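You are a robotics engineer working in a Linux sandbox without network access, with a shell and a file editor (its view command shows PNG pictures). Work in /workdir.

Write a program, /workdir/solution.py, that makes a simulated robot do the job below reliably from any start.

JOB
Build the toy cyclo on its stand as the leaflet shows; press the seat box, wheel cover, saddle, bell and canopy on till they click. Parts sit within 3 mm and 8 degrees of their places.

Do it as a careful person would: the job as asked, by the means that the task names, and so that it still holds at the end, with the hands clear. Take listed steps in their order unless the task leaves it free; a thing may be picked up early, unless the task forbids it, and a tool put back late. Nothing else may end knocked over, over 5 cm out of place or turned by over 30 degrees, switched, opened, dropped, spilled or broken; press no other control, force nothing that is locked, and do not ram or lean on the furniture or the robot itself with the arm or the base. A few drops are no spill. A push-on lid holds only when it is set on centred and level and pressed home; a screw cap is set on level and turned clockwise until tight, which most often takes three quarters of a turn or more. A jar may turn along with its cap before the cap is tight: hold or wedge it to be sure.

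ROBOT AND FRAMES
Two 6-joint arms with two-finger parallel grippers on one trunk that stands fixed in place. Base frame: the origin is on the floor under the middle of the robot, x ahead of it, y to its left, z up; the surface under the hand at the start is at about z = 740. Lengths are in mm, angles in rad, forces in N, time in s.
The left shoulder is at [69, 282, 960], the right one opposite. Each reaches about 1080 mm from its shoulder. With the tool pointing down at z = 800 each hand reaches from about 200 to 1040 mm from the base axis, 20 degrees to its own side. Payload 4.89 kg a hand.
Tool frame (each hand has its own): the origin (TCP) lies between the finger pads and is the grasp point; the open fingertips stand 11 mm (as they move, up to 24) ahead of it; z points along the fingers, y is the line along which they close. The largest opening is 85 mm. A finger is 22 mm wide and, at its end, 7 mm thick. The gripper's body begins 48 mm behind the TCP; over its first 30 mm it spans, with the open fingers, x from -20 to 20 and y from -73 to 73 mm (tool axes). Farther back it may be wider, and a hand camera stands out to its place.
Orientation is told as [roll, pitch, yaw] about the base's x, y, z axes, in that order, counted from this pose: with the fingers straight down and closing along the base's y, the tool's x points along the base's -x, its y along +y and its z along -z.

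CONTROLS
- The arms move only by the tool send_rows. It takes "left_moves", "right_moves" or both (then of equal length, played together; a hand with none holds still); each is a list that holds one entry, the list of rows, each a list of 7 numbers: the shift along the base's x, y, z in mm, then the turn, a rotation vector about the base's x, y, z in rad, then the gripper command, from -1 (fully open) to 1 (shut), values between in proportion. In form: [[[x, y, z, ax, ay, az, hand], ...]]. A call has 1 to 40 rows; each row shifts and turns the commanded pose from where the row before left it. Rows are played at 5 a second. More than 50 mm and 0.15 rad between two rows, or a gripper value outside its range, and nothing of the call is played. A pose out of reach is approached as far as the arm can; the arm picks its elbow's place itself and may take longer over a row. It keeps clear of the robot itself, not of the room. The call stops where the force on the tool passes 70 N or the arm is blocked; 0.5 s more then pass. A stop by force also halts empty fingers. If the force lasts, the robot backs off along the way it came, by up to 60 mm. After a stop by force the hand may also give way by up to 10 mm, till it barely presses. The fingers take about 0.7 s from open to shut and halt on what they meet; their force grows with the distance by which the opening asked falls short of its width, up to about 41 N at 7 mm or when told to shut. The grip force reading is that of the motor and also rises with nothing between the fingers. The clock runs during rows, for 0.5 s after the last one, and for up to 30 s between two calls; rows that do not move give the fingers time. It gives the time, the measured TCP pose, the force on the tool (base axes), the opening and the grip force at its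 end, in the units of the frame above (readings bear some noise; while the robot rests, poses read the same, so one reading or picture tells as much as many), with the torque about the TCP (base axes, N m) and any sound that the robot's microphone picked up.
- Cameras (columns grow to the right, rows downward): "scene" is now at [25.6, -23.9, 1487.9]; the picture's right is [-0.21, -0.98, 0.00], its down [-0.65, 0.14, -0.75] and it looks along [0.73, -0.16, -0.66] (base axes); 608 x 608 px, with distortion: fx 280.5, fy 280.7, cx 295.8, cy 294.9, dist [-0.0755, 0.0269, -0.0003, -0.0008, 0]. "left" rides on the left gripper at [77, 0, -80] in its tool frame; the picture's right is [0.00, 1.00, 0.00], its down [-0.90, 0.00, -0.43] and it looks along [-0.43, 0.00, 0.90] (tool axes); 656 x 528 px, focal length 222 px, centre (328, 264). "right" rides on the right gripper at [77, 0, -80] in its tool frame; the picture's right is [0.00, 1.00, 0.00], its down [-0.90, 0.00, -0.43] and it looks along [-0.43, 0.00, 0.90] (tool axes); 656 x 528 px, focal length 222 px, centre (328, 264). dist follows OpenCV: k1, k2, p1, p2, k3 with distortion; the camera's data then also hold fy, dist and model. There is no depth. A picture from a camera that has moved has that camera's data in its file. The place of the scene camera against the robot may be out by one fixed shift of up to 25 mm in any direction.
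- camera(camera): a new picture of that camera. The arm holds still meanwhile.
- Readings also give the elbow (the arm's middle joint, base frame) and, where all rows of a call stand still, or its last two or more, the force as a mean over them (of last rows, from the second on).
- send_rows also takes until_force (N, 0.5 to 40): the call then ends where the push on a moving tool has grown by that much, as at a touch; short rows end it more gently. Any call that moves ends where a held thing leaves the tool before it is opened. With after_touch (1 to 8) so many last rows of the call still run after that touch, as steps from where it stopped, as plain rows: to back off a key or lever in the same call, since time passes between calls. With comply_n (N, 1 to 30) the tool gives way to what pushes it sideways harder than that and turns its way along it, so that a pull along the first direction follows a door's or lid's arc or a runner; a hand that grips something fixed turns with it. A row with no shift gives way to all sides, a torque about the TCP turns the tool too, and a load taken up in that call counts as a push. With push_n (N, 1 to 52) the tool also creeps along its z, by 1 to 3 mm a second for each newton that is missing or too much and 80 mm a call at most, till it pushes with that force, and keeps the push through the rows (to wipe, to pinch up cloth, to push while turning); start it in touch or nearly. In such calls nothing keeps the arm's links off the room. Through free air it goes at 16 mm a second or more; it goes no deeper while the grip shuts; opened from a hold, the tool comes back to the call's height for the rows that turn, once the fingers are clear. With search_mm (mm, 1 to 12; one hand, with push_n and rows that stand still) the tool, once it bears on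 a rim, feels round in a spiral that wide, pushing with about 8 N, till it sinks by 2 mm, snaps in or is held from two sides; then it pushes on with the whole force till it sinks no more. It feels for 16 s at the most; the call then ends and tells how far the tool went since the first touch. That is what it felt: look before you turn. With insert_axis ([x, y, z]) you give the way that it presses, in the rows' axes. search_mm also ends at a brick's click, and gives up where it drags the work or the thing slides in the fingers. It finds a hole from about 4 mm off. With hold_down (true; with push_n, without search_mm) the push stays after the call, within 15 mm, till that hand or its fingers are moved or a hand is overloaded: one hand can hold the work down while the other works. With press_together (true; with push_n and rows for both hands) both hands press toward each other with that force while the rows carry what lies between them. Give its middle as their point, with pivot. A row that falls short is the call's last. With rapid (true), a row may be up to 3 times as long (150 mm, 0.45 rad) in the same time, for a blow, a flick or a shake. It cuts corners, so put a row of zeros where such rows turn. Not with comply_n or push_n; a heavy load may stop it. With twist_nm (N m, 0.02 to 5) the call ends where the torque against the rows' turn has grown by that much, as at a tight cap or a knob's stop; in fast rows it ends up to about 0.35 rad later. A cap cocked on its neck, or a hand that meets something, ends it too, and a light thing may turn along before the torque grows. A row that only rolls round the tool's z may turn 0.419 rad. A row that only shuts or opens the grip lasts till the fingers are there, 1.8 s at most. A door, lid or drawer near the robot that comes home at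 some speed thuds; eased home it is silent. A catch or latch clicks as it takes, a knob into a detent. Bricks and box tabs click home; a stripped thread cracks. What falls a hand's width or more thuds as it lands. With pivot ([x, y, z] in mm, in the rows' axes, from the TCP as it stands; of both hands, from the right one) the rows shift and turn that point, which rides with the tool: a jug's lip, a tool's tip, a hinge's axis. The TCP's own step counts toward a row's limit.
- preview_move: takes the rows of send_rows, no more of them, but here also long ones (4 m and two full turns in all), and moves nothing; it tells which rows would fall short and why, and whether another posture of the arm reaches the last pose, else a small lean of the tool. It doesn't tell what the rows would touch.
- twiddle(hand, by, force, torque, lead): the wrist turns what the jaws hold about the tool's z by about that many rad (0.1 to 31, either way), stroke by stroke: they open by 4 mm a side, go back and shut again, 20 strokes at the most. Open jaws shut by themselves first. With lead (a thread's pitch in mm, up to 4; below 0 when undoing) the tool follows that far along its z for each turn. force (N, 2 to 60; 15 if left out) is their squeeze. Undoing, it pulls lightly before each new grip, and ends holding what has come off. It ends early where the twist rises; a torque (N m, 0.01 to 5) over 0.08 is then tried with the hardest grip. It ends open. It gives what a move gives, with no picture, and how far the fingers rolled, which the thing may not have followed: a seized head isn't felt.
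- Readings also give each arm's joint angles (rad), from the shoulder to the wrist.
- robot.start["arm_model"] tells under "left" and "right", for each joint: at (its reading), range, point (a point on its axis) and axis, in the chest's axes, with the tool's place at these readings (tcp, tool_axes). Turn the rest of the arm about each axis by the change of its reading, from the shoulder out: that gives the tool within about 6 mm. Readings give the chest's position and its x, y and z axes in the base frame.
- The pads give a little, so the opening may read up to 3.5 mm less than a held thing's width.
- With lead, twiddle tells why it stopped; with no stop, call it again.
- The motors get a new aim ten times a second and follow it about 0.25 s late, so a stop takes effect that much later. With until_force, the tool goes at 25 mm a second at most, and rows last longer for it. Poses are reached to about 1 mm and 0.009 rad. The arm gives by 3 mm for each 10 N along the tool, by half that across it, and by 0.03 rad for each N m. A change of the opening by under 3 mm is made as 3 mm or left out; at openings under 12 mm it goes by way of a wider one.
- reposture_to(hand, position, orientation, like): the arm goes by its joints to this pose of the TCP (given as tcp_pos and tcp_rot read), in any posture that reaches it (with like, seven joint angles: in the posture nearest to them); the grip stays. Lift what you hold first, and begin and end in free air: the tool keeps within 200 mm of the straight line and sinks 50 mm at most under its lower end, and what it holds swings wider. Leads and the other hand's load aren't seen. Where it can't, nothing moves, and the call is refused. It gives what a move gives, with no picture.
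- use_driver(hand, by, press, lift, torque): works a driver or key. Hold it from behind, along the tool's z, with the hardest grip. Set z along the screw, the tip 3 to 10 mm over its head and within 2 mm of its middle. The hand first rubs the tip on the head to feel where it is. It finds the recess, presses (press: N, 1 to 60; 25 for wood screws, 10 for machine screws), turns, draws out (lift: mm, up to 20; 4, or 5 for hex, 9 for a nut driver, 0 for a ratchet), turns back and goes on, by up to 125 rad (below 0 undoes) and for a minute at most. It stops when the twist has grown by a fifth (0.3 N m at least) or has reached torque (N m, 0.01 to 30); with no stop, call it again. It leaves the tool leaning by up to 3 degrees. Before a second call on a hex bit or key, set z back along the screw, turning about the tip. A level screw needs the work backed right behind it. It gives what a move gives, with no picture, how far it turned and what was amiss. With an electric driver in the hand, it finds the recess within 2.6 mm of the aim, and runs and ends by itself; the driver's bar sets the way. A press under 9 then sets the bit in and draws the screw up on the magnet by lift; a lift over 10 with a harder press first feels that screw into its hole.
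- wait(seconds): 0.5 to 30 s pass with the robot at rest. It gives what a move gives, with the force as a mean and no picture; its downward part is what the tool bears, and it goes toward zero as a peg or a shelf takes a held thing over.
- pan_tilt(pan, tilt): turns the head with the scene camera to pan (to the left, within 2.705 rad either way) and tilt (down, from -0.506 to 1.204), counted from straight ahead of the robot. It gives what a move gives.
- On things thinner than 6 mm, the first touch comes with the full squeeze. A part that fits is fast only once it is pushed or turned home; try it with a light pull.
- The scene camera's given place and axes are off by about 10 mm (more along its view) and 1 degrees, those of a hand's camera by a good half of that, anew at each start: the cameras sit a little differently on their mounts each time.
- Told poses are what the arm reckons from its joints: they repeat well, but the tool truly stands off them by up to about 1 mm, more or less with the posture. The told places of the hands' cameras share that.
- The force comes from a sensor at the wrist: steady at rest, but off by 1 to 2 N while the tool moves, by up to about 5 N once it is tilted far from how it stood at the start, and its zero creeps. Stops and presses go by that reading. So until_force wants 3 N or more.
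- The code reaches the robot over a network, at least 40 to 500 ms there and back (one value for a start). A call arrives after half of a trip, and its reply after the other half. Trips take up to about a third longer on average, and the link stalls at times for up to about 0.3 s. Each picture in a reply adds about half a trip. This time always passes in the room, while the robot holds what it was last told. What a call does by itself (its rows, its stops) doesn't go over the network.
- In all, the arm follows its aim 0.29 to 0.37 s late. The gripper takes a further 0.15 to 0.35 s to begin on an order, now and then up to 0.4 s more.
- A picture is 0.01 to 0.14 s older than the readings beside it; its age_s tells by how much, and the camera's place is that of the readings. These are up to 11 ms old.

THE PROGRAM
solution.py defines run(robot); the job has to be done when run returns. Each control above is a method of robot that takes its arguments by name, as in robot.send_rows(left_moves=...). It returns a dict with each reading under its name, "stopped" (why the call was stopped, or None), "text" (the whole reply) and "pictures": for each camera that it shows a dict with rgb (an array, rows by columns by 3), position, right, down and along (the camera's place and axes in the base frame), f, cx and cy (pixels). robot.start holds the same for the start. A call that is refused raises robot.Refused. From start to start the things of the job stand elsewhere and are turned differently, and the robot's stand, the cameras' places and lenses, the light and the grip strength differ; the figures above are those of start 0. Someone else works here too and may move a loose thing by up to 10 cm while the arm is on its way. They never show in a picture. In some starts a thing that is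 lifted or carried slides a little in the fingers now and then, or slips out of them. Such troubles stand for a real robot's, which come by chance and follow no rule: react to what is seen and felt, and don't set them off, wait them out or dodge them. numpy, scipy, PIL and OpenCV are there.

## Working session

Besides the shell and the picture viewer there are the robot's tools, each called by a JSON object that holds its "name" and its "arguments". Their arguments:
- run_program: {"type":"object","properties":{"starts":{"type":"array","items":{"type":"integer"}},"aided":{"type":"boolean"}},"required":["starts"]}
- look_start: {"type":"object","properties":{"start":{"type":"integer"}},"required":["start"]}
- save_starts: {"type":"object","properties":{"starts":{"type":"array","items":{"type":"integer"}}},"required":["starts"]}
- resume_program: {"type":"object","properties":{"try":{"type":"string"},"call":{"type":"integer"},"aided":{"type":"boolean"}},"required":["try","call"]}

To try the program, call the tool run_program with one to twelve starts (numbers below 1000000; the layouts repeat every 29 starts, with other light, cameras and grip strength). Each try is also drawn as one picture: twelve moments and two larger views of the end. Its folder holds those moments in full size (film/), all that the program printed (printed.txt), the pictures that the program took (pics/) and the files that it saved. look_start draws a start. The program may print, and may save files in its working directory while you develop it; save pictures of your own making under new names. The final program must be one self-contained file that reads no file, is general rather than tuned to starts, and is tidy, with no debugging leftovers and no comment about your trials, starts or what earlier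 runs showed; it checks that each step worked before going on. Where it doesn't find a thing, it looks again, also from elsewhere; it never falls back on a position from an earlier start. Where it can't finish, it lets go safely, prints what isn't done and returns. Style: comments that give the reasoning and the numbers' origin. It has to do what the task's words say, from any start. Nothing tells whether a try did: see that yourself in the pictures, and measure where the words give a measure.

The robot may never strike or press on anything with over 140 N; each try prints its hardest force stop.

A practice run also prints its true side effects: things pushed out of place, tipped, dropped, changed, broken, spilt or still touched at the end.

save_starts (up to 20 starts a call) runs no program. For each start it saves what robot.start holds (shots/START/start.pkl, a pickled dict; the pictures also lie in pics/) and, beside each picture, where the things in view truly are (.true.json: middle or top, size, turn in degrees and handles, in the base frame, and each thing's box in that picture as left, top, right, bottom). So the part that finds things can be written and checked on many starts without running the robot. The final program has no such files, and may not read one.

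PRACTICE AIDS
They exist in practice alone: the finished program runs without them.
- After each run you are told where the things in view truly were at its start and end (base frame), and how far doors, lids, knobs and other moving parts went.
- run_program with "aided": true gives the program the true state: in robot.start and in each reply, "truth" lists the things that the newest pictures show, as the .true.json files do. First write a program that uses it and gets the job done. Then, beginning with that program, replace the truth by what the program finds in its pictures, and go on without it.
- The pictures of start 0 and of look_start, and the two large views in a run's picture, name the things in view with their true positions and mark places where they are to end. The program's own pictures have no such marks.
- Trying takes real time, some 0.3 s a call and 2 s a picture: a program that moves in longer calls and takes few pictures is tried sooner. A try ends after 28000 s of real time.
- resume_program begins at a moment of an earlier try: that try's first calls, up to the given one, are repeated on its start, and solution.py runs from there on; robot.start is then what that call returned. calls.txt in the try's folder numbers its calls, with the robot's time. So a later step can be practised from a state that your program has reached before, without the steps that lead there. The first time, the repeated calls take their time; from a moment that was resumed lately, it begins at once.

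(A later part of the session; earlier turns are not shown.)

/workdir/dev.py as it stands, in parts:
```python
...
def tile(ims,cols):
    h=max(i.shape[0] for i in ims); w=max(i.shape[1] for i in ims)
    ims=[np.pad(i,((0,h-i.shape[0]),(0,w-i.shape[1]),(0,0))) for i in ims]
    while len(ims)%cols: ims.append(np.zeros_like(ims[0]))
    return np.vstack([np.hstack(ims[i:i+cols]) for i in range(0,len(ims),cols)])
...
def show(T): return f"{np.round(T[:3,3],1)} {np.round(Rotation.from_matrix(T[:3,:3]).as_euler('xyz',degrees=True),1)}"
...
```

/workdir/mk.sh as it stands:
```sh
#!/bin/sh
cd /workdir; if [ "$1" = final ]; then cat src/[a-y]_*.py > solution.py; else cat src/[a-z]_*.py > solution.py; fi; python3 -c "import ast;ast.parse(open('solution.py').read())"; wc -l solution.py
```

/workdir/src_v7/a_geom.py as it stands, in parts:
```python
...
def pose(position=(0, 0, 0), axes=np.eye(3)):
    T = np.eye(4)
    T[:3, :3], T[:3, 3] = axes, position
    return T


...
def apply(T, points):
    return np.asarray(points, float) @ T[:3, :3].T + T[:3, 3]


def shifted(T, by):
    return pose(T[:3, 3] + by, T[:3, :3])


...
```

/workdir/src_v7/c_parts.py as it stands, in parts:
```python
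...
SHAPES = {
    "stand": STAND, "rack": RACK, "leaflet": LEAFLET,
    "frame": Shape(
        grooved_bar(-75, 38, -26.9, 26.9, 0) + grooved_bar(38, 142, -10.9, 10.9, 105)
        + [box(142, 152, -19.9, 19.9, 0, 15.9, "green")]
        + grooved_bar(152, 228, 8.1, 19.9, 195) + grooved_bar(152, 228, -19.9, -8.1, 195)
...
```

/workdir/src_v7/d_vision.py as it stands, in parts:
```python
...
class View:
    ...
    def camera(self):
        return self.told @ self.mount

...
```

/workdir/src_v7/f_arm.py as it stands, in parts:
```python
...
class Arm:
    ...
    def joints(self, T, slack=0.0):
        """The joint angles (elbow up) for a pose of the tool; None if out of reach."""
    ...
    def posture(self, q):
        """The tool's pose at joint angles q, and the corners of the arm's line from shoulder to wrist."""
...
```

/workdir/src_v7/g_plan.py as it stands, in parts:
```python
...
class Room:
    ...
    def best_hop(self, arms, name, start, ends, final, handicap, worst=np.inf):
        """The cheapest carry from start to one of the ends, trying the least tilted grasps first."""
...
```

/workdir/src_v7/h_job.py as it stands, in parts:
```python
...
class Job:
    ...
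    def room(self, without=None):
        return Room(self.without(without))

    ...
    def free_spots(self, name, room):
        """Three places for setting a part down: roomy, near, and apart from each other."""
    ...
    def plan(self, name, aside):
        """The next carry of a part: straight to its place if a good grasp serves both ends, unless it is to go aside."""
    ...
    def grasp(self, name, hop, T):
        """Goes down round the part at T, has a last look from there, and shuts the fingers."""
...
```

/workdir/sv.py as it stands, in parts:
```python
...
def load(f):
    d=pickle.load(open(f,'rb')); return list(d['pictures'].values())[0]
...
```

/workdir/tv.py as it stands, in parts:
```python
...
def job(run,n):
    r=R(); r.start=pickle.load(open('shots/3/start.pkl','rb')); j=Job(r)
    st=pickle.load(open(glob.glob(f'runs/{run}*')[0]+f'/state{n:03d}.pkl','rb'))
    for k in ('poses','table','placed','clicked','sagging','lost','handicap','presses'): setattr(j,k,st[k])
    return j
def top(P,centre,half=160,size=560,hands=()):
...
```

```bash
cd /workdir; for s in 99; do echo "=== $s"; cut -c1-230 runs/032_start$s/printed.txt | sed -n '8,200p' | tail -n +1 | head -90; done | head -c 14000; echo; echo === 100;  cut -c1-230 runs/032_start100/printed.txt | grep -v HEARD | head -70 | head -c 12000
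```

```text
=== 99
   [97] grip [1.07 0.16 1.04] [-0.04  0.37  0.07] shift [-0.16 -0.11 -0.2 ] sup 0.52/10 0.57/14 0.52/11 0.55/13 0.36/-4 0.23/-11 of 79
   [102] touch 4 N at [ 0.18 -0.64  3.18]
[112] seat box: right FINAL w=67.6 open 85/82 tilt 0/0 cost 1.5 at [ 545. -321.] (0.3s)
   HEARD 141 snap 22
[142] wheel cover: right FINAL w=46.8 open 67/67 tilt 0/0 cost 1.0 at [ 896. -369.] (0.1s)
   [151] CHAOS drop wheel cover 124 mm before its place, at [ 781. -233.  907.]
wheel cover: chaos
   [163] find wheel cover (3 views, 3t, 5s) area 0.92 edges 0.60/410 [ 733.4 -121.4  775.4] [ 89.4   0.1 -43.9] mid [ 719. -137.  776.] {'centre': [719.0, -137.0, 775.0], 'yaw': -44.0, 'tilt': 90}
[163] wheel cover: right via [ 605.  -332.   779.8] [  0. -58.  90.] w=42.5 open 48/62 tilt 38/59 cost 11.4 at [ 733. -121.] (1.6s)
   [176] SLID [ 0.23 -0.13 -0.57] [0.09 0.72 0.18] shift [-0.19  0.54 -0.62] sup 0.68/38 0.70/49 0.70/47 0.69/44 0.18/-50 0.20/-48 of 111
   [188] find wheel cover (3 views, 3t, 5s) area 0.96 edges 0.82/291 [ 608.8 -307.2  740.3] [-0.7  0.1 94.1] mid [ 609. -307.  761.] {'centre': [608.0, -307.0, 761.0], 'yaw': 94.0, 'tilt': 0}
[188] wheel cover: right FINAL w=46.8 open 67/67 tilt 1/0 cost 1.0 at [ 609. -307.] (0.1s)
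   HEARD 220 snap 22
   HEARD 221 pop 
wheel cover: the wheel cover isn't fast
   HEARD 236 snap 30
   HEARD 238 pop 
wheel cover: the wheel cover isn't fast
   HEARD 253 snap 30
   HEARD 255 pop 
wheel cover: the wheel cover isn't fast
[256] wheel cover: right via [ 605. -350.  740.] [  0.   0. -45.] w=46.8 open 67/67 tilt 0/0 cost 1.0 at [ 670. -163.] (0.3s)
[278] wheel cover: right FINAL w=46.8 open 67/67 tilt 0/0 cost 1.0 at [ 605. -350.] (0.0s)
   HEARD 309 snap 22
[311] footrest: right FINAL w=53.6 open 74/74 tilt 0/0 cost 1.5 at [ 516. -121.] (0.2s)
   [326] grip [-0.1   0.16  0.03] [-0.    0.01 -0.05] shift [ 0.15 -0.29  0.16] sup 0.43/31 0.43/31 0.02/-29 0.08/-36 0.12/-39 0.01/-64 of 53
[331] saddle: right via [ 527.8 -300.   740. ] [  0.   0. 180.] w=43.2 open 63/63 tilt 46/45 cost 6.8 at [ 551. -236.] (0.8s)
   STOP 341 stopped in row 22 (right hand): the held thing left the tool; the commanded pose is now the measured [ 550.1 -236.2  781. ] [  88.8  -10.4 -113.1]
saddle: stopped in row 22 (right hand): the held thing left the tool; the commanded pose is now the measured one
   [350] find saddle (3 views, 6t, 3s) area 0.90 edges 0.72/265 [ 549.2 -314.4  753.1] [  89.6   -8.8 -142.5] mid [ 530. -286.  753.] {'centre': [530.0, -286.0, 753.0], 'yaw': -143.0, 'tilt': 90}
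[350] saddle: right via [530.  -22.8 740. ] [ 0.  0. 90.] w=43.2 open 63/63 tilt 45/45 cost 6.8 at [ 549. -314.] (0.2s)
[367] saddle: right FINAL w=43.2 open 63/63 tilt 0/0 cost 0.9 at [530. -23.] (0.1s)
   [376] CHAOS drop saddle 62 mm before its place, at [610. -45. 911.]
   HEARD 377 thud 
saddle: chaos
   [388] find saddle (3 views, 6t, 3s) area 0.82 edges 0.62/298 [558.9 -43.3 753. ] [-90.1 -10.   68.6] mid [527. -33. 753.] {'centre': [527.0, -33.0, 753.0], 'yaw': 69.0, 'tilt': 90}
[388] saddle: right via [ 527.8 -300.   740. ] [  0.   0. 180.] w=43.2 open 63/63 tilt 46/45 cost 7.2 at [559. -43.] (0.3s)
[404] saddle: right FINAL w=43.2 open 63/63 tilt 0/0 cost 0.9 at [ 528. -300.] (0.1s)
   HEARD 429 snap 16
[430] seat pad: right FINAL w=49.6 open 70/64 tilt 0/0 cost 1.3 at [ 791. -202.] (0.2s)
   [446] touch 4 N at [ 0.39 -0.04  0.41]
[449] handlebar: right FINAL w=19.8 open 40/40 tilt 0/0 cost 2.0 at [ 749. -415.] (0.2s)
   [461] CHAOS drop handlebar 36 mm before its place, at [688. -65. 956.]
handlebar: chaos
   [473] find handlebar (3 views, 4t, 2s) area 0.76 edges 0.60/307 [781.  -61.  752.5] [ 83.  -75.5 168.2] mid [795. -19. 754.] {'centre': [795.0, -19.0, 754.0], 'yaw': 171.0, 'tilt': 88}
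handlebar: no grasp reaches the handlebar
   [480] find handlebar (3 views, 4t, 3s) area 0.78 edges 0.55/372 [781.2 -61.3 752.3] [ 80.1 -75.4 171.3] mid [795. -19. 754.] {'centre': [795.0, -19.0, 754.0], 'yaw': 171.0, 'tilt': 88}
handlebar: no grasp reaches the handlebar
   [487] find handlebar (3 views, 4t, 3s) area 0.77 edges 0.56/368 [781.2 -61.  752.7] [ 82.6 -75.3 168.7] mid [795. -19. 754.] {'centre': [795.0, -19.0, 754.0], 'yaw': 171.0, 'tilt': 88}
handlebar: no grasp reaches the handlebar
   [494] find handlebar (3 views, 4t, 2s) area 0.79 edges 0.54/375 [781.  -61.2 752.6] [ 81.3 -75.8 169.8] mid [795. -19. 754.] {'centre': [795.0, -19.0, 754.0], 'yaw': 171.0, 'tilt': 88}
handlebar: no grasp reaches the handlebar
   [501] find handlebar (3 views, 4t, 2s) area 0.76 edges 0.55/372 [781.  -61.2 752.8] [ 82.7 -75.2 168.5] mid [795. -19. 754.] {'centre': [795.0, -19.0, 754.0], 'yaw': 171.0, 'tilt': 88}
handlebar: no grasp reaches the handlebar
   [508] find handlebar (3 views, 4t, 2s) area 0.77 edges 0.58/363 [781.2 -61.1 752. ] [-80.   75.5  -8.8] mid [795. -19. 754.] {'centre': [795.0, -19.0, 754.0], 'yaw': 171.0, 'tilt': 88}
handlebar: no grasp reaches the handlebar
   [515] find handlebar (3 views, 4t, 2s) area 0.80 edges 0.56/361 [781.2 -61.2 752.3] [-80.5  75.3  -9.2] mid [795. -19. 754.] {'centre': [795.0, -19.0, 754.0], 'yaw': 171.0, 'tilt': 88}
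handlebar: no grasp reaches the handlebar
gave up on the handlebar
Not done: handlebar, bell, backrest, canopy.
calls 516 sim 1150s real 1090s off: ['front wheel pair [-1.  -1.4  0.5] tilt 45', 'handlebar [125.   10.6 -90.7] tilt 88', 'bell [  25.  -214.5 -140.2] tilt 0', 'backrest [ 143.  -280.9  -88.6] tilt 0', 'canopy [ 180.   -90.5 -168

=== 100
chaos {'bell': 125.21683584803574, 'saddle': 7.7180496751366, 'backrest': 31.98037902852138, 'seat box': 78.75484196806374, 'single wheel': 115.41360420651156}
   mounts ['[-2.7 -2.7  2.3] [-0.1  0.2  0.2]', '[-7.8  0.2  2.3] [0.6 0.6 0.3]'] stand [719.4  22.1 740.4] [  0.1  -0.  -90. ]
[28] frame: left FINAL w=21.8 open 42/42 tilt 0/0 cost 1.6 at [666. 136.] (0.5s)
   [39] SLID [ 0.01 -0.58  2.35] [ 0.12 -0.4   0.  ] shift [0.   0.59 0.08] sup 0.79/220 0.86/256 0.04/-202 0.05/-212 0.04/-224 0.06/-158 of 420
[47] front wheel pair: left FINAL w=9.3 open 29/29 tilt 0/0 cost 1.0 at [865. 274.] (0.3s)
[66] pedal crank: left FINAL w=36 open 56/56 tilt 0/0 cost 3.0 at [674. 276.] (2.6s)
   STOP 76 stopped in row 23 (left hand): the held thing left the tool; the commanded pose is now the measured  [674.3 276.3 830. ] [ -0.4 -15.7 -89.8]
pedal crank: stopped in row 23 (left hand): the held thing left the tool; the commanded pose is now the measured one
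   [86] find pedal crank (3 views, 5t, 3s) area 0.64 edges 0.69/265 [ 809.5 -157.8  753.6] [179.8 -14.4 -81.9] mid [ 810. -158.  754.] {'centre': [810.0, -158.0, 754.0], 'yaw': -82.0, 'tilt': 165}
[86] pedal crank: right via [630.  150.  753.8] [180.   11.2 180. ] w=36 open 56/56 tilt 14/11 cost 3.2 at [ 810. -158.] (35.1s)
   [99] SLID [-1.04 -0.38  3.67] [ 0.33 -0.45 -0.04] shift [ 1.23 -1.23 -0.86] sup 0.66/38 0.83/66 0.83/66 0.83/66 0.85/64 0.84/64 of 136
   [111] find pedal crank (3 views, 5t, 3s) area 0.64 edges 0.77/291 [630.5 150.2 753.3] [-179.6   13.1 -180. ] mid [631. 150. 753.] {'centre': [631.0, 150.0, 754.0], 'yaw': -180.0, 'tilt': 165}
[111] pedal crank: left via [674.3 275.  786.1] [-0.3 75.  89.7] w=36 open 50/56 tilt 32/60 cost 11.6 at [631. 150.] (13.5s)
[128] pedal crank: left FINAL w=36 open 56/56 tilt 60/0 cost 7.1 at [674. 275.] (1.9s)
[147] single wheel: left FINAL w=9.3 open 29/29 tilt 8/8 cost 2.8 at [759. 276.] (1.4s)
   [158] CHAOS drop single wheel 109 mm before its place, at [757. -89. 918.]
single wheel: chaos
   [171] find single wheel (3 views, 2t, 2s) area 0.48 edges 0.62/282 [744.4 -95.4 805.8] [-8.  34.3 84.2] mid [744. -95. 806.] {'centre': [745.0, -95.0, 806.0], 'yaw': -92.0, 'tilt': 9}
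[171] single wheel: right FINAL w=9.3 open 29/29 tilt 7/0 cost 1.5 at [744. -95.] (0.2s)
   [175] find single wheel (1 views, 2t, 1s) area 0.68 edges 0.53/133 [744.  -94.8 803.8] [  8.8 -36.2 -96.3] mid [744. -95. 804.] {'centre': [745.0, -95.0, 806.0], 'yaw': -92.0, 'tilt': 9}
   [183] SLID [ 0.65 -0.12 -2.72] [ 0.19  0.11 -0.  ] shift [-0.24 -0.46  0.13] sup 0.31/-11 0.46/5 0.41/1 0.42/2 0.36/-4 0.42/2 of 110
   [186] grip [ 0.01 -0.08 -0.1 ] [ 0.05  0.01 -0.22] shift [ 0.1  -0.45 -0.03] sup 0.43/2 0.43/2 0.40/-0 0.42/2 0.37/-2 0.26/-5 of 68
[197] seat box: right FINAL w=53.6 open 74/59 tilt 7/8 cost 3.2 at [ 999. -384.] (0.3s)
   [207] CHAOS drop seat box 78 mm before its place, at [792. -78. 895.]
seat box: chaos
   [219] find seat box (3 views, 7t, 4s) area 0.95 edges 0.63/185 [ 921.6 -195.6  777.8] [165.5  -6.1 -18. ] mid [ 922. -201.  760.] {'centre': [923.0, -201.0, 759.0], 'yaw': -18.0, 'tilt': 164}
   [226] find seat pad (3 views, 3t, 3s) area 0.96 edges 0.89/177 [896.  -26.  741.1] [ -0.4  -0.5 -19.9] mid [896. -26. 750.] {'centre': [897.0, -26.0, 748.0], 'yaw': 70.0, 'tilt': 0}
[226] seat box: right via [629.7 150.  777.7] [180.   1. 180.] w=67.6 open 85/85 tilt 9/8 cost 2.0 at [ 922. -196.] (0.9s)
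   [250] find seat box (3 views, 7t, 4s) area 0.98 edges 0.74/237 [630.8 150.6 777.3] [179.9   1.   -0.6] mid [630. 151. 758.] {'centre': [631.0, 150.0, 758.0], 'yaw': 179.0, 'tilt': 178}
[250] seat box: left via [763.3 175.  769.8] [ 0. 62.  0.] w=53.6 open 74/74 tilt 59/58 cost 8.8 at [631. 151.] (0.2s)
   [254] find seat box (1 views, 7t, 1s) area 1.00 edges 0.73/159 [629.7 151.6 775.6] [178.4  -3.4  -1.1] mid [631. 151. 757.] {'centre': [631.0, 150.0, 758.0], 'yaw': 179.0, 'tilt': 178}
   STOP 256 stopped in row 10 (left hand): the arm was blocked (forearm on something outside); the commanded pos None
seat box: the fingers met something on their way to the seat box
[258] seat box: left via [618.2 138.2 769.8] [   0.  -62. -135.] w=53.6 open 74/74 tilt 57/58 cost 8.6 at [630. 152.] (0.2s)
   [261] find seat box (1 views, 7t, 1s) area 0.71 edges 0.72/134 [631.4 150.6 776. ] [-179.5    3.4   -0.3] mid [630. 151. 757.] {'centre': [631.0, 150.0, 758.0], 'yaw': 179.0, 'tilt': 178}
seat box: the seat box lies otherwise than planned
[261] seat box: left via [618.2 161.8 769.8] [ -0.  62. -45.] w=53.6 open 74/74 tilt 57/58 cost 9.3 at [631. 151.] (0.3s)
   [264] find seat box (1 views, 7t, 1s) area 1.00 edges 0.73/159 [630.1 151.2 775.5] [-180.    -1.7   -0.4] mid [631. 151. 757.] {'centre': [631.0, 150.0, 758.0], 'yaw': 179.0, 'tilt': 178}
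   STOP 266 stopped in row 10 (left hand): the arm was blocked (forearm on something outside); the commanded pos None
seat box: the fingers met something on their way to the seat box
[268] seat box: left via [763.3 175.  769.8] [  0. -62. 180.] w=53.6 open 74/74 tilt 58/58 cost 8.8 at [630. 151.] (0.3s)
   [271] find seat box (1 views, 7t, 2s) area 0.74 edges 0.68/134 [631.5 150.8 776. ] [179.7   4.   -0.2] mid [630. 151. 757.] {'centre': [631.0, 150.0, 758.0], 'yaw': 179.0, 'tilt': 178}
   [291] find seat box (3 views, 7t, 4s) area 0.98 edges 0.71/241 [754.1 174.5 740. ] [-0.  -0.   0.5] mid [754. 174. 759.] {'centre': [754.0, 174.0, 759.0], 'yaw': 1.0, 'tilt': 0}
[291] seat box: left FINAL w=67.6 open 85/82 tilt 0/0 cost 1.5 at [754. 174.] (0.1s)
   [302] grip [ 0.09 -0.36  1.92] [-0.11  0.45  0.22] shift [-0.36  0.89 -0.22] sup 0.81/51 of 129
   [305] SLID [-0.44  0.07  1.83] [ 0.04 -1.4  -0.08] shift [-0.22  0.68 -0.02] sup 0.62/14 0.79/58 0.76/64 0.78/62 0.66/4 0.31/-3 of 131
   [310] touch 4 N at [ 0.33 -0.15  3.37]
   [311] touch 6 N at [0.4  0.01 1.57]
[322] wheel cover: right FINAL w=46.8 open 67/67 tilt 0/0 cost 1.3 at [ 610. -254.] (0.3s)
   STOP 334 stopped in row 20 (right hand): the held thing left the tool; the commanded pose is now the measured [ 610.4 -253.7  769.8] [  0.2   0.  -69.6]
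wheel cover: stopped in row 20 (right hand): the held thing left the tool; the commanded pose is now the measured one
   [343] find wheel cover (3 views, 3t, 4s) area 0.93 edges 0.72/361 [ 443.6 -136.2  741. ] [-0.4  0.2 42.6] mid [ 444. -136.  762.] {'centre': [444.0, -136.0, 761.0], 'yaw': 43.0, 'tilt': 0}
[343] wheel cover: right FINAL w=46.8 open 67/67 tilt 0/0 cost 1.0 at [ 444. -136.] (0.0s)
[379] footrest: right FINAL w=53.6 open 59/74 tilt 8/7 cost 3.5 at [ 784. -329.] (0.6s)
   [396] touch 4 N at [ 0.86 -0.04  0.7 ]
[399] saddle: right via [ 655.  -397.8  740. ] [ 0.  0. 90.] w=43.2 open 63/63 tilt 38/53 cost 6.9 at [ 702. -443.] (0.3s)
[415] saddle: right FINAL w=43.2 open 63/63 tilt 0/0 cost 0.9 at [ 655. -398.] (0.0s)
   [425] CHAOS drop saddle 6 mm before its place, at [ 720. -133.  909.]
saddle: chaos
   [437] find saddle (3 views, 6t, 3s) area 0.80 edges 0.81/211 [875.1 -20.6 779.6] [179.1  73.2  87.7] mid [874. -54. 772.] {'centre': [875.0, -53.0, 771.0], 'yaw': 89.0, 'tilt': 107}
[437] saddle: right via [ 655.  -397.8  740. ] [ 0.  0. 90.] w=19.8 open 40/40 tilt 47/60 cost 9.5 at [875. -21.] (0.4s)
   [450] SLID [-1.06 -0.33  2.52] [-0.08 -4.71 -0.28] shift [ 0.58 -0.67 -1.02] sup 0.28/4 0.68/35 0.42/13 0.68/35 0.34/-11 0.56/16 of 84
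[454] saddle: right FINAL w=43.2 open 63/63 tilt 0/0 cost 0.9 at [ 655. -398.] (0.0s)
[483] seat pad: right FINAL w=49.6 open 70/64 tilt 7/8 cost 2.2 at [896. -26.] (0.3s)
[503] handlebar: right FINAL w=19.8 open 40/40 tilt 0/0 cost 2.1 at [ 829. -393.] (0.2s)
[523] bell: right FINAL w=17.9 open 38/38 tilt 0/0 cost 1.5 at [ 789. -470.] (1.8s)
   [533] CHAOS drop bell 121 mm before its place, at [ 766. -205.  943.]
bell: chaos
   [545] find bell (3 views, 3t, 4s) area 0.75 edges 0.59/92 [ 768.  -200.2  758.3] [ 34.9 -12.   -4.2] mid [ 766. -205.  765.] {'centre': [767.0, -205.0, 760.0], 'yaw': -60.0, 'tilt': 0}
[545] bell: right FINAL w=17.9 open 23/38 tilt 34/15 cost 8.4 at [ 768. -200.] (4.1s)
```

```bash
cd /workdir; cat dev.py; cat cov.py
```

```text
import pickle,glob,json,sys,os,time
for _f in sorted(glob.glob('/workdir/src/[a-y]_*.py')): exec(compile(open(_f).read(),_f,'exec'))
np.set_printoptions(precision=2,suppress=True,linewidth=170)
def loadview(f):
    d=pickle.load(open(f,'rb')); side,p=list(d['pictures'].items())[0]
    v=View(p,side); v.d=d; v.name=os.path.basename(f)[:-4]; return v
def tile(ims,cols):
    h=max(i.shape[0] for i in ims); w=max(i.shape[1] for i in ims)
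    ims=[np.pad(i,((0,h-i.shape[0]),(0,w-i.shape[1]),(0,0))) for i in ims]
    while len(ims)%cols: ims.append(np.zeros_like(ims[0]))
    return np.vstack([np.hstack(ims[i:i+cols]) for i in range(0,len(ims),cols)])
def yawpose(x,y,z,deg): return pose((x,y,z),rot(Z*deg*DEG))
def survey(s):
    out,te,ts=pickle.load(open(f'/workdir/runs/008_start{s}/survey.pkl','rb'))
    views=[]
    for side,p,tool,op in out:
        v=View(p,side); v.hand=[(hand_in_view(round(op)),tool)]; views.append(v)
    return views,te
def truth_poses(te):
    P={}
    for n,t in te.items():
        n={'cyclo frame':'frame'}.get(n,n); c=np.array(t['centre']); R=rot(Z*t['yaw']*DEG)
        if n=='leaflet':
            R=rot(Z*(t['yaw']-90)*DEG); P[n]=pose(np.r_[c[:2],740]+R@(96.5,0,0),R); continue
        if n=='saddle' and t['tilt']>45: continue
        if n in('single wheel','pedal crank','front wheel pair'): P[n]=pose(c,R@rot(-15*DEG*Y)); continue
        m=SHAPES[n].middle
        P[n]=pose(np.r_[c[:2],740]-R@(m[0],m[1],0),R)
    if 'single wheel' in P: P['rack']=yawpose(*P['single wheel'][:2,3],740,-90)
    return P
def overlay(v,poses,S=1,crop=None,names=None):
    im=cv2.resize(v.rgb[:,:,::-1].clip(0,255).astype('u1'),None,fx=S,fy=S,interpolation=cv2.INTER_CUBIC)
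    for n,T in poses.items():
        if names and n not in names: continue
        pts,ac,due,cr=outline(v,SHAPES[n],T,[(SHAPES[m],U) for m,U in poses.items() if m!=n])
        for p,c in zip((v.project(apply(T,pts))+0.5)*S,cr):
            x,y=int(p[0]),int(p[1]); im[y:y+1+(S>2),x:x+1+(S>2)]=(255,255,0) if c else (255,0,255)
    if crop is not None: im=im[int(crop[1]*S):int(crop[3]*S),int(crop[0]*S):int(crop[2]*S)]
    return im
def show(T): return f"{np.round(T[:3,3],1)} {np.round(Rotation.from_matrix(T[:3,:3]).as_euler('xyz',degrees=True),1)}"
STARTS=[29,32,34,36,37,40,42,45,51,52]
# cov.py mode seeds... : planning coverage. modes: nominal (layouts), drop (random falls), move
from tv import *
L=pickle.load(open('layouts.pkl','rb')); START=pickle.load(open('shots/3/start.pkl','rb'))
def E(p,e): return pose(p,Rotation.from_euler('xyz',e,degrees=True).as_matrix())
def layout(s):
    te=dict(L[s%29]); P=truth_poses(te); w=P['single wheel'][:2,3]
    P['stand']=yawpose(round((w[0]-60)/50)*50+20,round((w[1]-275)/50)*50+22,740,-90)
    t=te['saddle']; T=E((0,0,0),(90,-10,t['yaw'])); T=shifted(T,np.r_[t['centre'][:2],0]-apply(T,SHAPES['saddle'].middle)); P['saddle']=shifted(T,(740-apply(T,SHAPES['saddle'].corners)[:,2].min())*Z)
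    y=P['stand'][1,3]-130; P.pop('leaflet',None); pts=np.vstack([apply(T,SHAPES[n].corners) for n,T in P.items()])
    P['leaflet']=yawpose(max(pts[abs(pts[:,1]-y)<215,0].max()+25,P['stand'][0,3]+250),y,740,180)
    r=R(); r.start=START; j=Job(r); j.poses=P; j.table=ConvexHull(j.room().points[:,:2]).equations
    return j
tl=lambda s,h: round(np.degrees(np.arccos(min(1,-(s.part @ h.grasp.tool)[2, 2]))))
def patch(n,g):
    sh=SHAPES[n]; p=apply(inv(g.tool),sh.skin); nn=sh.skin_normal@g.tool[:3,:3]; tip=fingertip(g.width)
    on=(abs(p[:,0])<11)&(p[:,2]<tip)&(p[:,2]>tip-38)
    return min(sh.skin_area[on&(k*nn[:,1]>0.85)&(k*p[:,1]>g.width/2-1.2)].sum() for k in (1,-1))
def finish(j,m,early=True):
    out=[]
    for _ in range(8):
        t=time.time(); e=early and j.hemmed_in(); n=e or m; T=j.poses[n]
        try: h=j.plan(n,bool(e))
        except Trouble: j.poses[n]=T; return out+[f'FAIL {n}'],False
        out.append(f"{n[:8]} {h.arm.side[0]}{' ASIDE' if e else '' if h.final else ' VIA'} w{h.grasp.width:.0f} t{tl(h.start,h)}/{tl(h.end,h)} a{patch(n,h.grasp):.0f} c{h.cost:.1f} {time.time()-t:.0f}s")
        j.poses[n]=T=h.end.part
        rest=max(resting_poses(n),key=lambda r:max(r[2,:3]@(T@q)[2,:3] for q in SAME_AFTER[n]))
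        if not h.final and n not in IN_RACK and max(rest[2,:3]@(T@q)[2,:3] for q in SAME_AFTER[n])<0.99:
            if T[2,2]>0.5: rest=resting_poses(n)[0]
            out[-1]=out[-1].replace('VIA','VIA-LEAN'); U=pose(axes=swing_onto(T[:3,:3]@rest[2,:3],Z)@T[:3,:3]); U=shifted(U,apply(T,SHAPES[n].middle)-apply(U,SHAPES[n].middle))
            j.poses[n]=shifted(U,(740-apply(U,SHAPES[n].corners)[:,2].min())*Z)
        if h.final: j.placed.append(m); return out,True
    return out+['LOOP'],False
def dropped(seed,upright=False,part=None):
    g=np.random.default_rng(seed); j=layout(seed); names=list(PLACES); k=names.index(part) if part else int(g.integers(len(names))); m=names[k]
    for n in names[:k]: j.poses[n]=j.place(n); j.placed.append(n)
    a,b=apply(j.poses[m],SHAPES[m].middle),apply(j.place(m),SHAPES[m].middle); known=j.without(m); rests=resting_poses(m)
    if m in IN_RACK: rests=rests[1:] if m=='single wheel' else rests
    for _ in range(500):
        T=E((0,0,0),(0,0,g.uniform(0,360)))@rests[0 if upright else g.integers(len(rests))]
        c=a+(b-a)*(0 if upright else g.uniform(0,1)**2)+g.normal(0,40,3); T=shifted(T,c*(1,1,0))
        for up in (0,)+(() if upright else (12.1,)):
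            U=shifted(T,up*Z); pts=apply(U,SHAPES[m].points)
            if up and not (SHAPES['stand'].solids[0].depth(apply(inv(known['stand']),[np.r_[c[:2],746]]))[0]<-3): continue
            if min(clearance(SHAPES[n].solids,V,pts) for n,V in known.items())>(8 if upright else 0.05) and pts[:,0].max()<apply(known['leaflet'],SHAPES['leaflet'].corners)[:,0].min():
                j.poses[m]=U; return j,m
    return None,m
if __name__=='__main__':
    mode=sys.argv[1]; seeds=eval(sys.argv[2]); seeds=range(*seeds) if type(seeds) is tuple else seeds
    for s in seeds:
        if mode=='nominal':
            j=layout(s); rep=[]
            for m in PLACES:
                out,ok=finish(j,m)
                rep+=[o for o in out if not ok or len(out)>1 and m!='saddle' or float(o.split(' c')[-1].split()[0])>(2.5 if 'VIA' not in o else 8)]
                if not ok: j.poses[m]=j.place(m); j.placed.append(m)
            print(s,' | '.join(rep),flush=True)
        else:
            j,m=dropped(s,mode=='move',os.environ.get('P'))
            if j is None: continue
            T=j.poses[m]; out,ok=finish(j,m,False)
            print(s,'ok ' if ok else 'BAD',m,T[2,:3].round(1),'z%.0f'%(apply(T,SHAPES[m].corners)[:,2].min()-740),' | '.join(o[len(m[:8]):] for o in out),flush=True)
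```

```bash
cd /workdir; grep -E "^ *(25[3-8]|26[4-8]) " runs/032_start100/calls.txt | cut -c1-260; grep -E "^(25[3-8]|26[4-8]) " runs/032_start100/track.txt; grep -n "STOP 256" runs/032_start100/printed.txt; tail -5 runs/032_start100/printed.txt | cut -c1-400; grep -l "blocked" runs/*/printed.txt; cat > t32.py <<'E'
from tv import *
j=job('032_start100',250)
h=j.plan('seat box',False)
tool=h.start.part@h.grasp.tool
print(h.arm.side,show(tool))
a=h.arm
for up in (50,20,0):
    T=shifted(tool,up*h.start.out); q=a.joints(T); print(up,q, a.posture(q)[1].round())
print(a.base, a.upper,a.fore,a.link,a.offset,a.tool_length)
print({n:T[:3,3].round() for n,T in j.poses.items()})
print(pickle.load(open('shots/3/start.pkl','rb'))['arm_model']['left'])
E
python3 t32.py
```

```text
253 637.8 s send_rows
254 638.0 s camera
255 640.4 s send_rows
256 643.7 s send_rows
257 644.9 s send_rows
258 646.7 s send_rows
264 668.4 s camera
265 670.8 s send_rows
266 674.4 s send_rows
267 675.6 s send_rows
268 677.4 s send_rows
253 left 0 0 0.0 0.0 0.0 611.2 150.0 844.8 -1.5 2.7 -1.2 74.5
255 left 0 0 -0.38 1.981 -23.255 610.9 152.2 821.9 -1.6 2.7 -1.5 74.5
256 left 1 0 -0.08 -0.263 -50.355 611.3 152.8 802.9 -1.9 3.1 -1.7 74.5
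257 left 0 0 0.0 0.0 0.0 611.3 152.9 802.6 -1.4 2.8 -1.9 74.5
258 left 0 0 0.001 0.062 70.0 611.3 153.2 872.2 -1.5 2.9 -2.0 74.5
265 left 0 0 -0.782 0.884 -22.021 611.3 151.1 821.6 -2.0 2.6 -1.1 74.5
266 left 1 0 -0.279 0.298 -49.62 611.5 150.9 793.8 -1.9 2.8 -2.1 74.5
267 left 0 0 0.0 0.0 0.0 611.5 151.0 793.8 -2.1 2.9 -1.7 74.5
268 left 0 0 -0.004 -0.58 69.998 611.3 150.7 864.1 -1.7 2.7 -2.0 74.5
33:   STOP 256 stopped in row 10 (left hand): the arm was blocked (forearm on something outside); the commanded pos None
   [602] find bell (1 views, 3t, 1s) area 0.52 edges 0.36/10 [ 727.4 -135.2  803.2] [  66.5   58.8 -100.8] mid [ 719. -137.  805.] {'centre': [767.0, -205.0, 760.0], 'yaw': -60.0, 'tilt': 0}
bell: the bell isn't where it was
gave up on the bell
Not done: bell, backrest, canopy.
calls 603 sim 1493s real 1408s off: ['footrest [ 1.7 -1.  -0.2] tilt 0', 'handlebar [ 0.7 -1.1 -1.1] tilt 0', 'bell [  47.8 -125.1 -128.6] tilt 0', 'backrest [ 107.8 -218.6  -89. ] tilt 0', 'canopy [-159.2  -41.1 -169. ] tilt 0']
runs/007_start2/printed.txt
runs/032_start100/printed.txt
left [611.6 150.8 774.7] [179.9 -59.   -0.5]
50 [ 0.35  0.81  2.2   4.01  1.86 -2.96] [[  15.  294.  960.]
 [ 304.  190. 1254.]
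 [ 349.  316. 1254.]
 [ 399.  297.  865.]
 [ 354.  171.  865.]
 [ 404.  153.  950.]]
20 [ 0.35  0.89  2.17  4.07  1.86 -2.96] [[  15.  294.  960.]
 [ 326.  181. 1226.]
 [ 372.  307. 1226.]
 [ 399.  297.  835.]
 [ 354.  171.  835.]
 [ 404.  153.  920.]]
0 [ 0.35  0.95  2.15  4.11  1.86 -2.96] [[  15.  294.  960.]
 [ 340.  176. 1207.]
 [ 385.  302. 1207.]
 [ 399.  297.  815.]
 [ 354.  171.  815.]
 [ 404.  153.  900.]]
[ 60.1 420.1 960.1] 424.99962183523706 392.01302226136454 100.0031730563571 -133.96746000000005 242.04000891030466
{'stand': array([719.,  22., 740.]), 'leaflet': array([992., -34., 740.]), 'rack': array([759., 275., 741.]), 'front wheel pair': array([719., -18., 795.]), 'frame': array([719., -18., 784.]), 'wheel cover': array([ 610., -254.,  740.]), 'canopy': array([560., -54., 741.]), 'handlebar': array([ 829., -393.,  740.]), 'backrest': array([ 826., -265.,  740.]), 'saddle': array([ 702., -443.,  753.]), 'footrest': array([ 784., -329.,  741.]), 'bell': array([ 789., -470.,  740.]), 'pedal crank': array([ 719., -123.,  795.]), 'single wheel': array([ 719., -213.,  795.]), 'seat pad': array([896., -26., 741.]), 'seat box': array([631., 151., 777.])}
{'at': [0.03229, 0.3262, 0.0, 1.46416, 1.79071, 1.57097, 0.03299], 'range': [[-2.96706, 2.96706], [-1.65806, 1.95477], [0.0, 0.0], [0.03491, 2.86234], [-1.15192, 4.76475], [-2.96706, 2.96706], [-3.05433, 3.05433]], 'point': [[60.0, 420.0, 0.0], [55.6, 282.1, 0.0], [55.6, 282.1, 0.0], [195.9, 408.6, 402.6], [578.3, 396.3, 317.2], [574.2, 269.4, 317.2], [674.2, 266.2, 217.3]], 'axis': [[0.0, 0.0, -1.0], [0.0322, 0.9995, 0.0], [0.0, 0.0, 0.0], [0.0322, 0.9995, 0.0], [-0.0322, -0.9995, 0.0], [0.9995, -0.0322, 0.0004], [-0.0004, -0.0001, 1.0]], 'slides': [False, False, False, False, False, False, False], 'tcp': [674.2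, 266.2, 75.2], 'tool_axes': [[-1.0, -0.0008, -0.0004], [-0.0008, 1.0, 0.0001], [0.0004, 0.0001, -1.0]]}
```

```bash
cd /workdir; cat > solution.py <<'E'
import numpy as np
def run(robot):
    d=robot.start
    for k in ('left_tcp_pos','left_tcp_rot','left_joint angles','left_elbow','chest position'): print(k,d.get(k))
    print(d.get('arm_model',{}).get('left'))
    robot.pan_tilt(pan=0.5,tilt=0.9)
    robot.camera(camera='scene')
    for i in range(8):
        d=robot.send_rows(left_moves=[[[0,0,-4,0,0,0,-0.75]]])
        print(d['stopped'],d['left_tcp_pos'],d['left_joint angles'],d['left_elbow'])
        if d['stopped']: break
    robot.camera(camera='scene')
    robot.camera(camera='right')
E
```

```text
(no output)
```

{"name": "resume_program", "arguments": {"try": "032_start100", "call": 255}}

```text
start 100: the program ran to its end; ended at 651 s after 12 calls; force stops 0; side effects: none; picture: runs/034_start100/film.png
truly, at the start (base frame, mm): cyclo frame middle [742.0, 149.0, 753.0], turned 9.0 degrees; front wheel pair middle [865.0, 274.0, 786.0], turned -90.0 degrees; pedal crank middle [675.0, 276.0, 786.0], turned -90.0 degrees; single wheel middle [760.0, 276.0, 786.0], turned -90.0 degrees; footrest middle [788.0, -330.0, 760.0], turned 165.0 degrees; handlebar middle [830.0, -394.0, 784.0], turned -93.0 degrees; seat pad middle [866.0, -62.0, 748.0], turned 49.0 degrees; backrest middle [827.0, -263.0, 784.0], turned -115.0 degrees; seat box middle [999.0, -384.0, 759.0], turned 32.0 degrees; wheel cover middle [610.0, -254.0, 761.0], turned 111.0 degrees; saddle middle [687.0, -473.0, 753.0], turned -23.0 degrees; bell middle [789.0, -469.0, 748.0], turned 12.0 degrees; canopy middle [560.0, -54.0, 749.0], turned 87.0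 degrees
truly, at the end (base frame, mm): cyclo frame middle [720.0, -94.0, 797.0], turned -90.0 degrees; front wheel pair middle [718.0, -18.0, 795.0], turned -90.0 degrees; pedal crank middle [719.0, -122.0, 795.0], turned 91.0 degrees; single wheel middle [720.0, -213.0, 795.0], turned -89.0 degrees; footrest middle [788.0, -330.0, 760.0], turned 165.0 degrees; handlebar middle [830.0, -394.0, 784.0], turned -93.0 degrees; seat pad middle [897.0, -26.0, 748.0], turned 70.0 degrees; backrest middle [827.0, -263.0, 784.0], turned -115.0 degrees; seat box middle [631.0, 150.0, 758.0], turned 179.0 degrees; wheel cover middle [610.0, -254.0, 761.0], turned 111.0 degrees; saddle middle [687.0, -473.0, 753.0], turned -23.0 degrees; bell middle [789.0, -469.0, 748.0], turned 12.0 degrees; canopy middle [560.0, -54.0, 749.0], turned 87.0 degrees
left_tcp_pos [610.9, 152.3, 821.9]
left_tcp_rot [0.059, 1.099, -3.112]
left_joint angles [0.339, 0.869, 0.0, 2.192, 4.143, 1.84, -2.972]
left_elbow [364.0, 306.0, 1234.0]
chest position [0.1, -0.1, 960.2]
{'at': [0.22393, 0.08447, 0.0, 1.74097, 1.82544, 1.57062, 0.22375], 'range': [[-2.96706, 2.96706], [-1.65806, 1.95477], [0.0, 0.0], [0.03491, 2.86234], [-1.15192, 4.76475], [-2.96706, 2.96706], [-3.05433, 3.05433]], 'point': [[60.0, 420.0, 0.0], [29.4, 285.4, 0.0], [29.4, 285.4, 0.0], [93.4, 405.2, 423.5], [463.3, 321.0, 324.7], [435.1, 197.1, 324.7], [532.6, 174.9, 224.7]], 'axis': [[0.0, 0.0, -1.0], [0.2221, 0.975, 0.0], [0.0, 0.0, 0.0], [0.2221, 0.975, 0.0], [-0.2221, -0.975, 0.0], [0.975, -0.2221, -0.0001], [0.0002, 0.0001, 1.0]], 'slides': [False, False, False, False, False, False, False], 'tcp': [532.6, 174.9, 82.7], 'tool_axes': [[-1.0, 0.0002, 0.0002], [0.0002, 1.0, -0.0001], [-0.0002, -0.0001, -1.0]]}
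None [610.9, 152.1, 817.7] [0.339, 0.883, 0.0, 2.189, 4.154, 1.838, -2.972] [367.0, 304.8, 1229.9]
None [611.1, 152.2, 813.8] [0.339, 0.894, 0.0, 2.185, 4.163, 1.838, -2.972] [370.0, 303.1, 1226.0]
None [611.1, 152.0, 809.3] [0.339, 0.906, 0.0, 2.182, 4.17, 1.838, -2.972] [373.0, 301.9, 1222.0]
None [610.9, 152.2, 805.4] [0.339, 0.918, 0.0, 2.178, 4.177, 1.838, -2.972] [376.0, 301.0, 1218.1]
None [611.1, 151.9, 801.5] [0.339, 0.929, 0.0, 2.173, 4.185, 1.838, -2.972] [378.9, 301.0, 1213.9]
None [610.9, 152.4, 798.0] [0.339, 0.939, 0.0, 2.171, 4.191, 1.838, -2.972] [380.8, 299.9, 1211.0]
None [610.9, 152.1, 794.0] [0.339, 0.949, 0.0, 2.166, 4.198, 1.838, -2.972] [384.1, 298.8, 1207.0]
None [611.1, 152.2, 790.0] [0.339, 0.962, 0.0, 2.162, 4.204, 1.838, -2.972] [386.0, 297.9, 1203.0]
```

```bash
cd /workdir; ls runs/034_start100/pics | tail; python3 -c "
import cv2,glob,numpy as np
f=sorted(glob.glob('runs/034_start100/pics/*.png'),key=lambda f:int(f.split('/')[-1].split('_')[0]))[-3:]
ims=[cv2.imread(x) for x in f]
ims=[cv2.resize(i,(int(i.shape[1]*608/i.shape[0]),608)) for i in ims]
cv2.imwrite('v/a.png',np.hstack(ims[1:]))"
```

```text
299_scene.json
299_scene.png
308_scene.json
308_scene.png
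309_right.json
309_right.png
```

View /workdir/v/a.png

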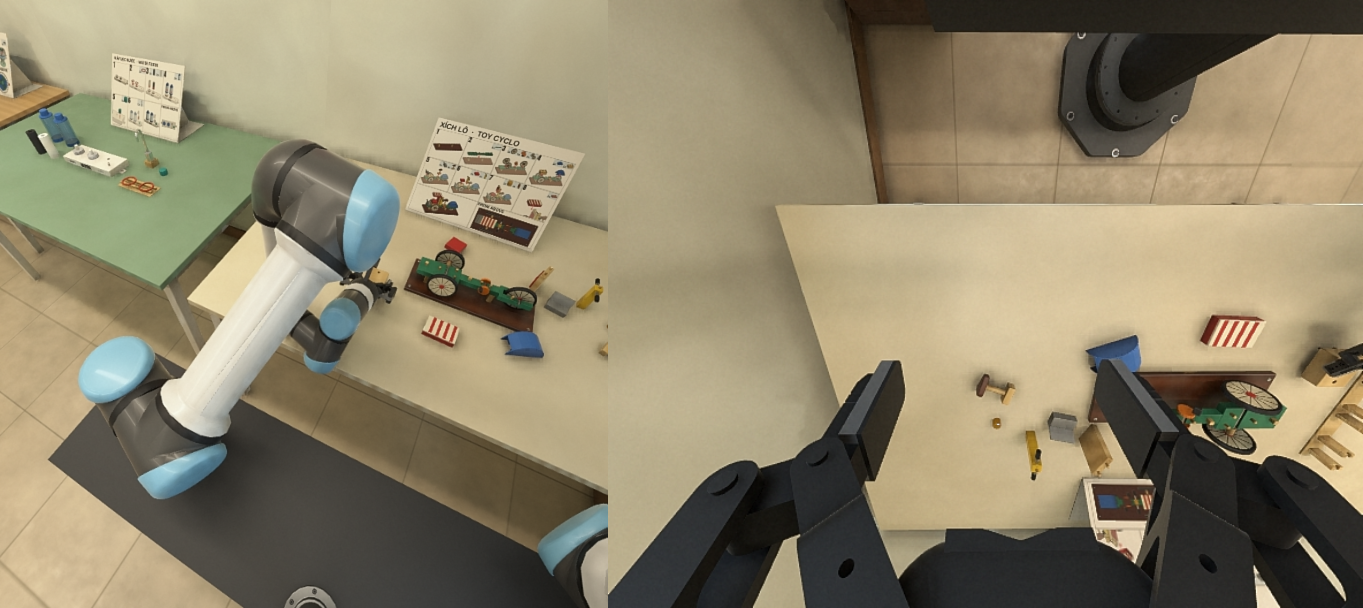

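```bash
cd /workdir; ./mk.sh; rm -f v/a.png; python3 tv.py "032_start95,356,wheel cover" "032_start96,126,pedal crank" "032_start98,520,bell" "032_start99,473,handlebar" "032_start100,545,bell"
```

```text
2137 solution.pyTraceback (most recent call last):
  File "/workdir/tv.py", line 22, in <module>
    run,n,part=a.split(','); j=job(run,int(n)); ims.append(top(j.poses,apply(j.poses[part],SHAPES[part].middle)))
                                                                             ~~~~~~~^^^^^^
KeyError: 'wheel cover'
```

View /workdir/v/a.png

```text
The path /workdir/v/a.png does not exist. Please provide a valid path.
```

```bash
cd /workdir; cat > t33.py <<'E'
from tv import *
def E(p,e): return pose(p,Rotation.from_euler('xyz',e,degrees=True).as_matrix())
CASES=[('032_start95',356,'wheel cover',E([781.9,-272.7,773.9],[47.5,24,-64.6])),
('032_start96',126,'pedal crank',E([695.3,-107.3,804.3],[34.8,-11.7,90.1])),
('032_start98',520,'bell',E([781,-208,800],[0,0,0])),
('032_start99',473,'handlebar',E([781,-61,752.5],[83,-75.5,168.2])),
('032_start100',545,'bell',E([767,-205,752.2],[0,0,0]))]
def case(k):
    run,n,name,T=CASES[k]; j=job(run,n); j.poses[name]=T; j.lost={}; return j,name
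if __name__=='__main__':
    ims=[]
    for k in range(5):
        j,name=case(k); ims.append(top(j.poses,apply(j.poses[name],SHAPES[name].middle),size=440))
        t=time.time(); T=j.poses[name]; room=j.room(without=name)
        h=room.best_hop(j.arms,name,T,[T],False,0); print(name,'any grasp',h and (h.cost,h.grasp.width),j.free_spots(name,room))
        try: h=j.plan(name,False); print('  plan',h.cost,h.final)
        except Trouble as e: print('  ',e)
        print('  ',time.time()-t)
    cv2.imwrite('v/a.png',tile(ims,3))
E
rm -f v/a.png; python3 t33.py
```

```text
wheel cover any grasp None [array([ 630, -250]), array([705, 175])]
   no grasp reaches the wheel cover
   0.34325265884399414
pedal crank any grasp None [array([480, -25]), array([505, 125]), array([ 480, -200])]
   no grasp reaches the pedal crank
   5.398566961288452
bell any grasp None [array([605, -50]), array([655, 100]), array([ 630, -200])]
   no grasp reaches the bell
   7.914963006973267
handlebar any grasp None [array([ 605, -350]), array([ 755, -400]), array([ 505, -150])]
   no grasp reaches the handlebar
   2.8270983695983887
bell any grasp (np.float64(2.662872829780274), 17.9) [array([580, 100]), array([ 580, -175]), array([ 630, -350])]
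  plan 2.5397884829924644 True
   1.6123790740966797
```

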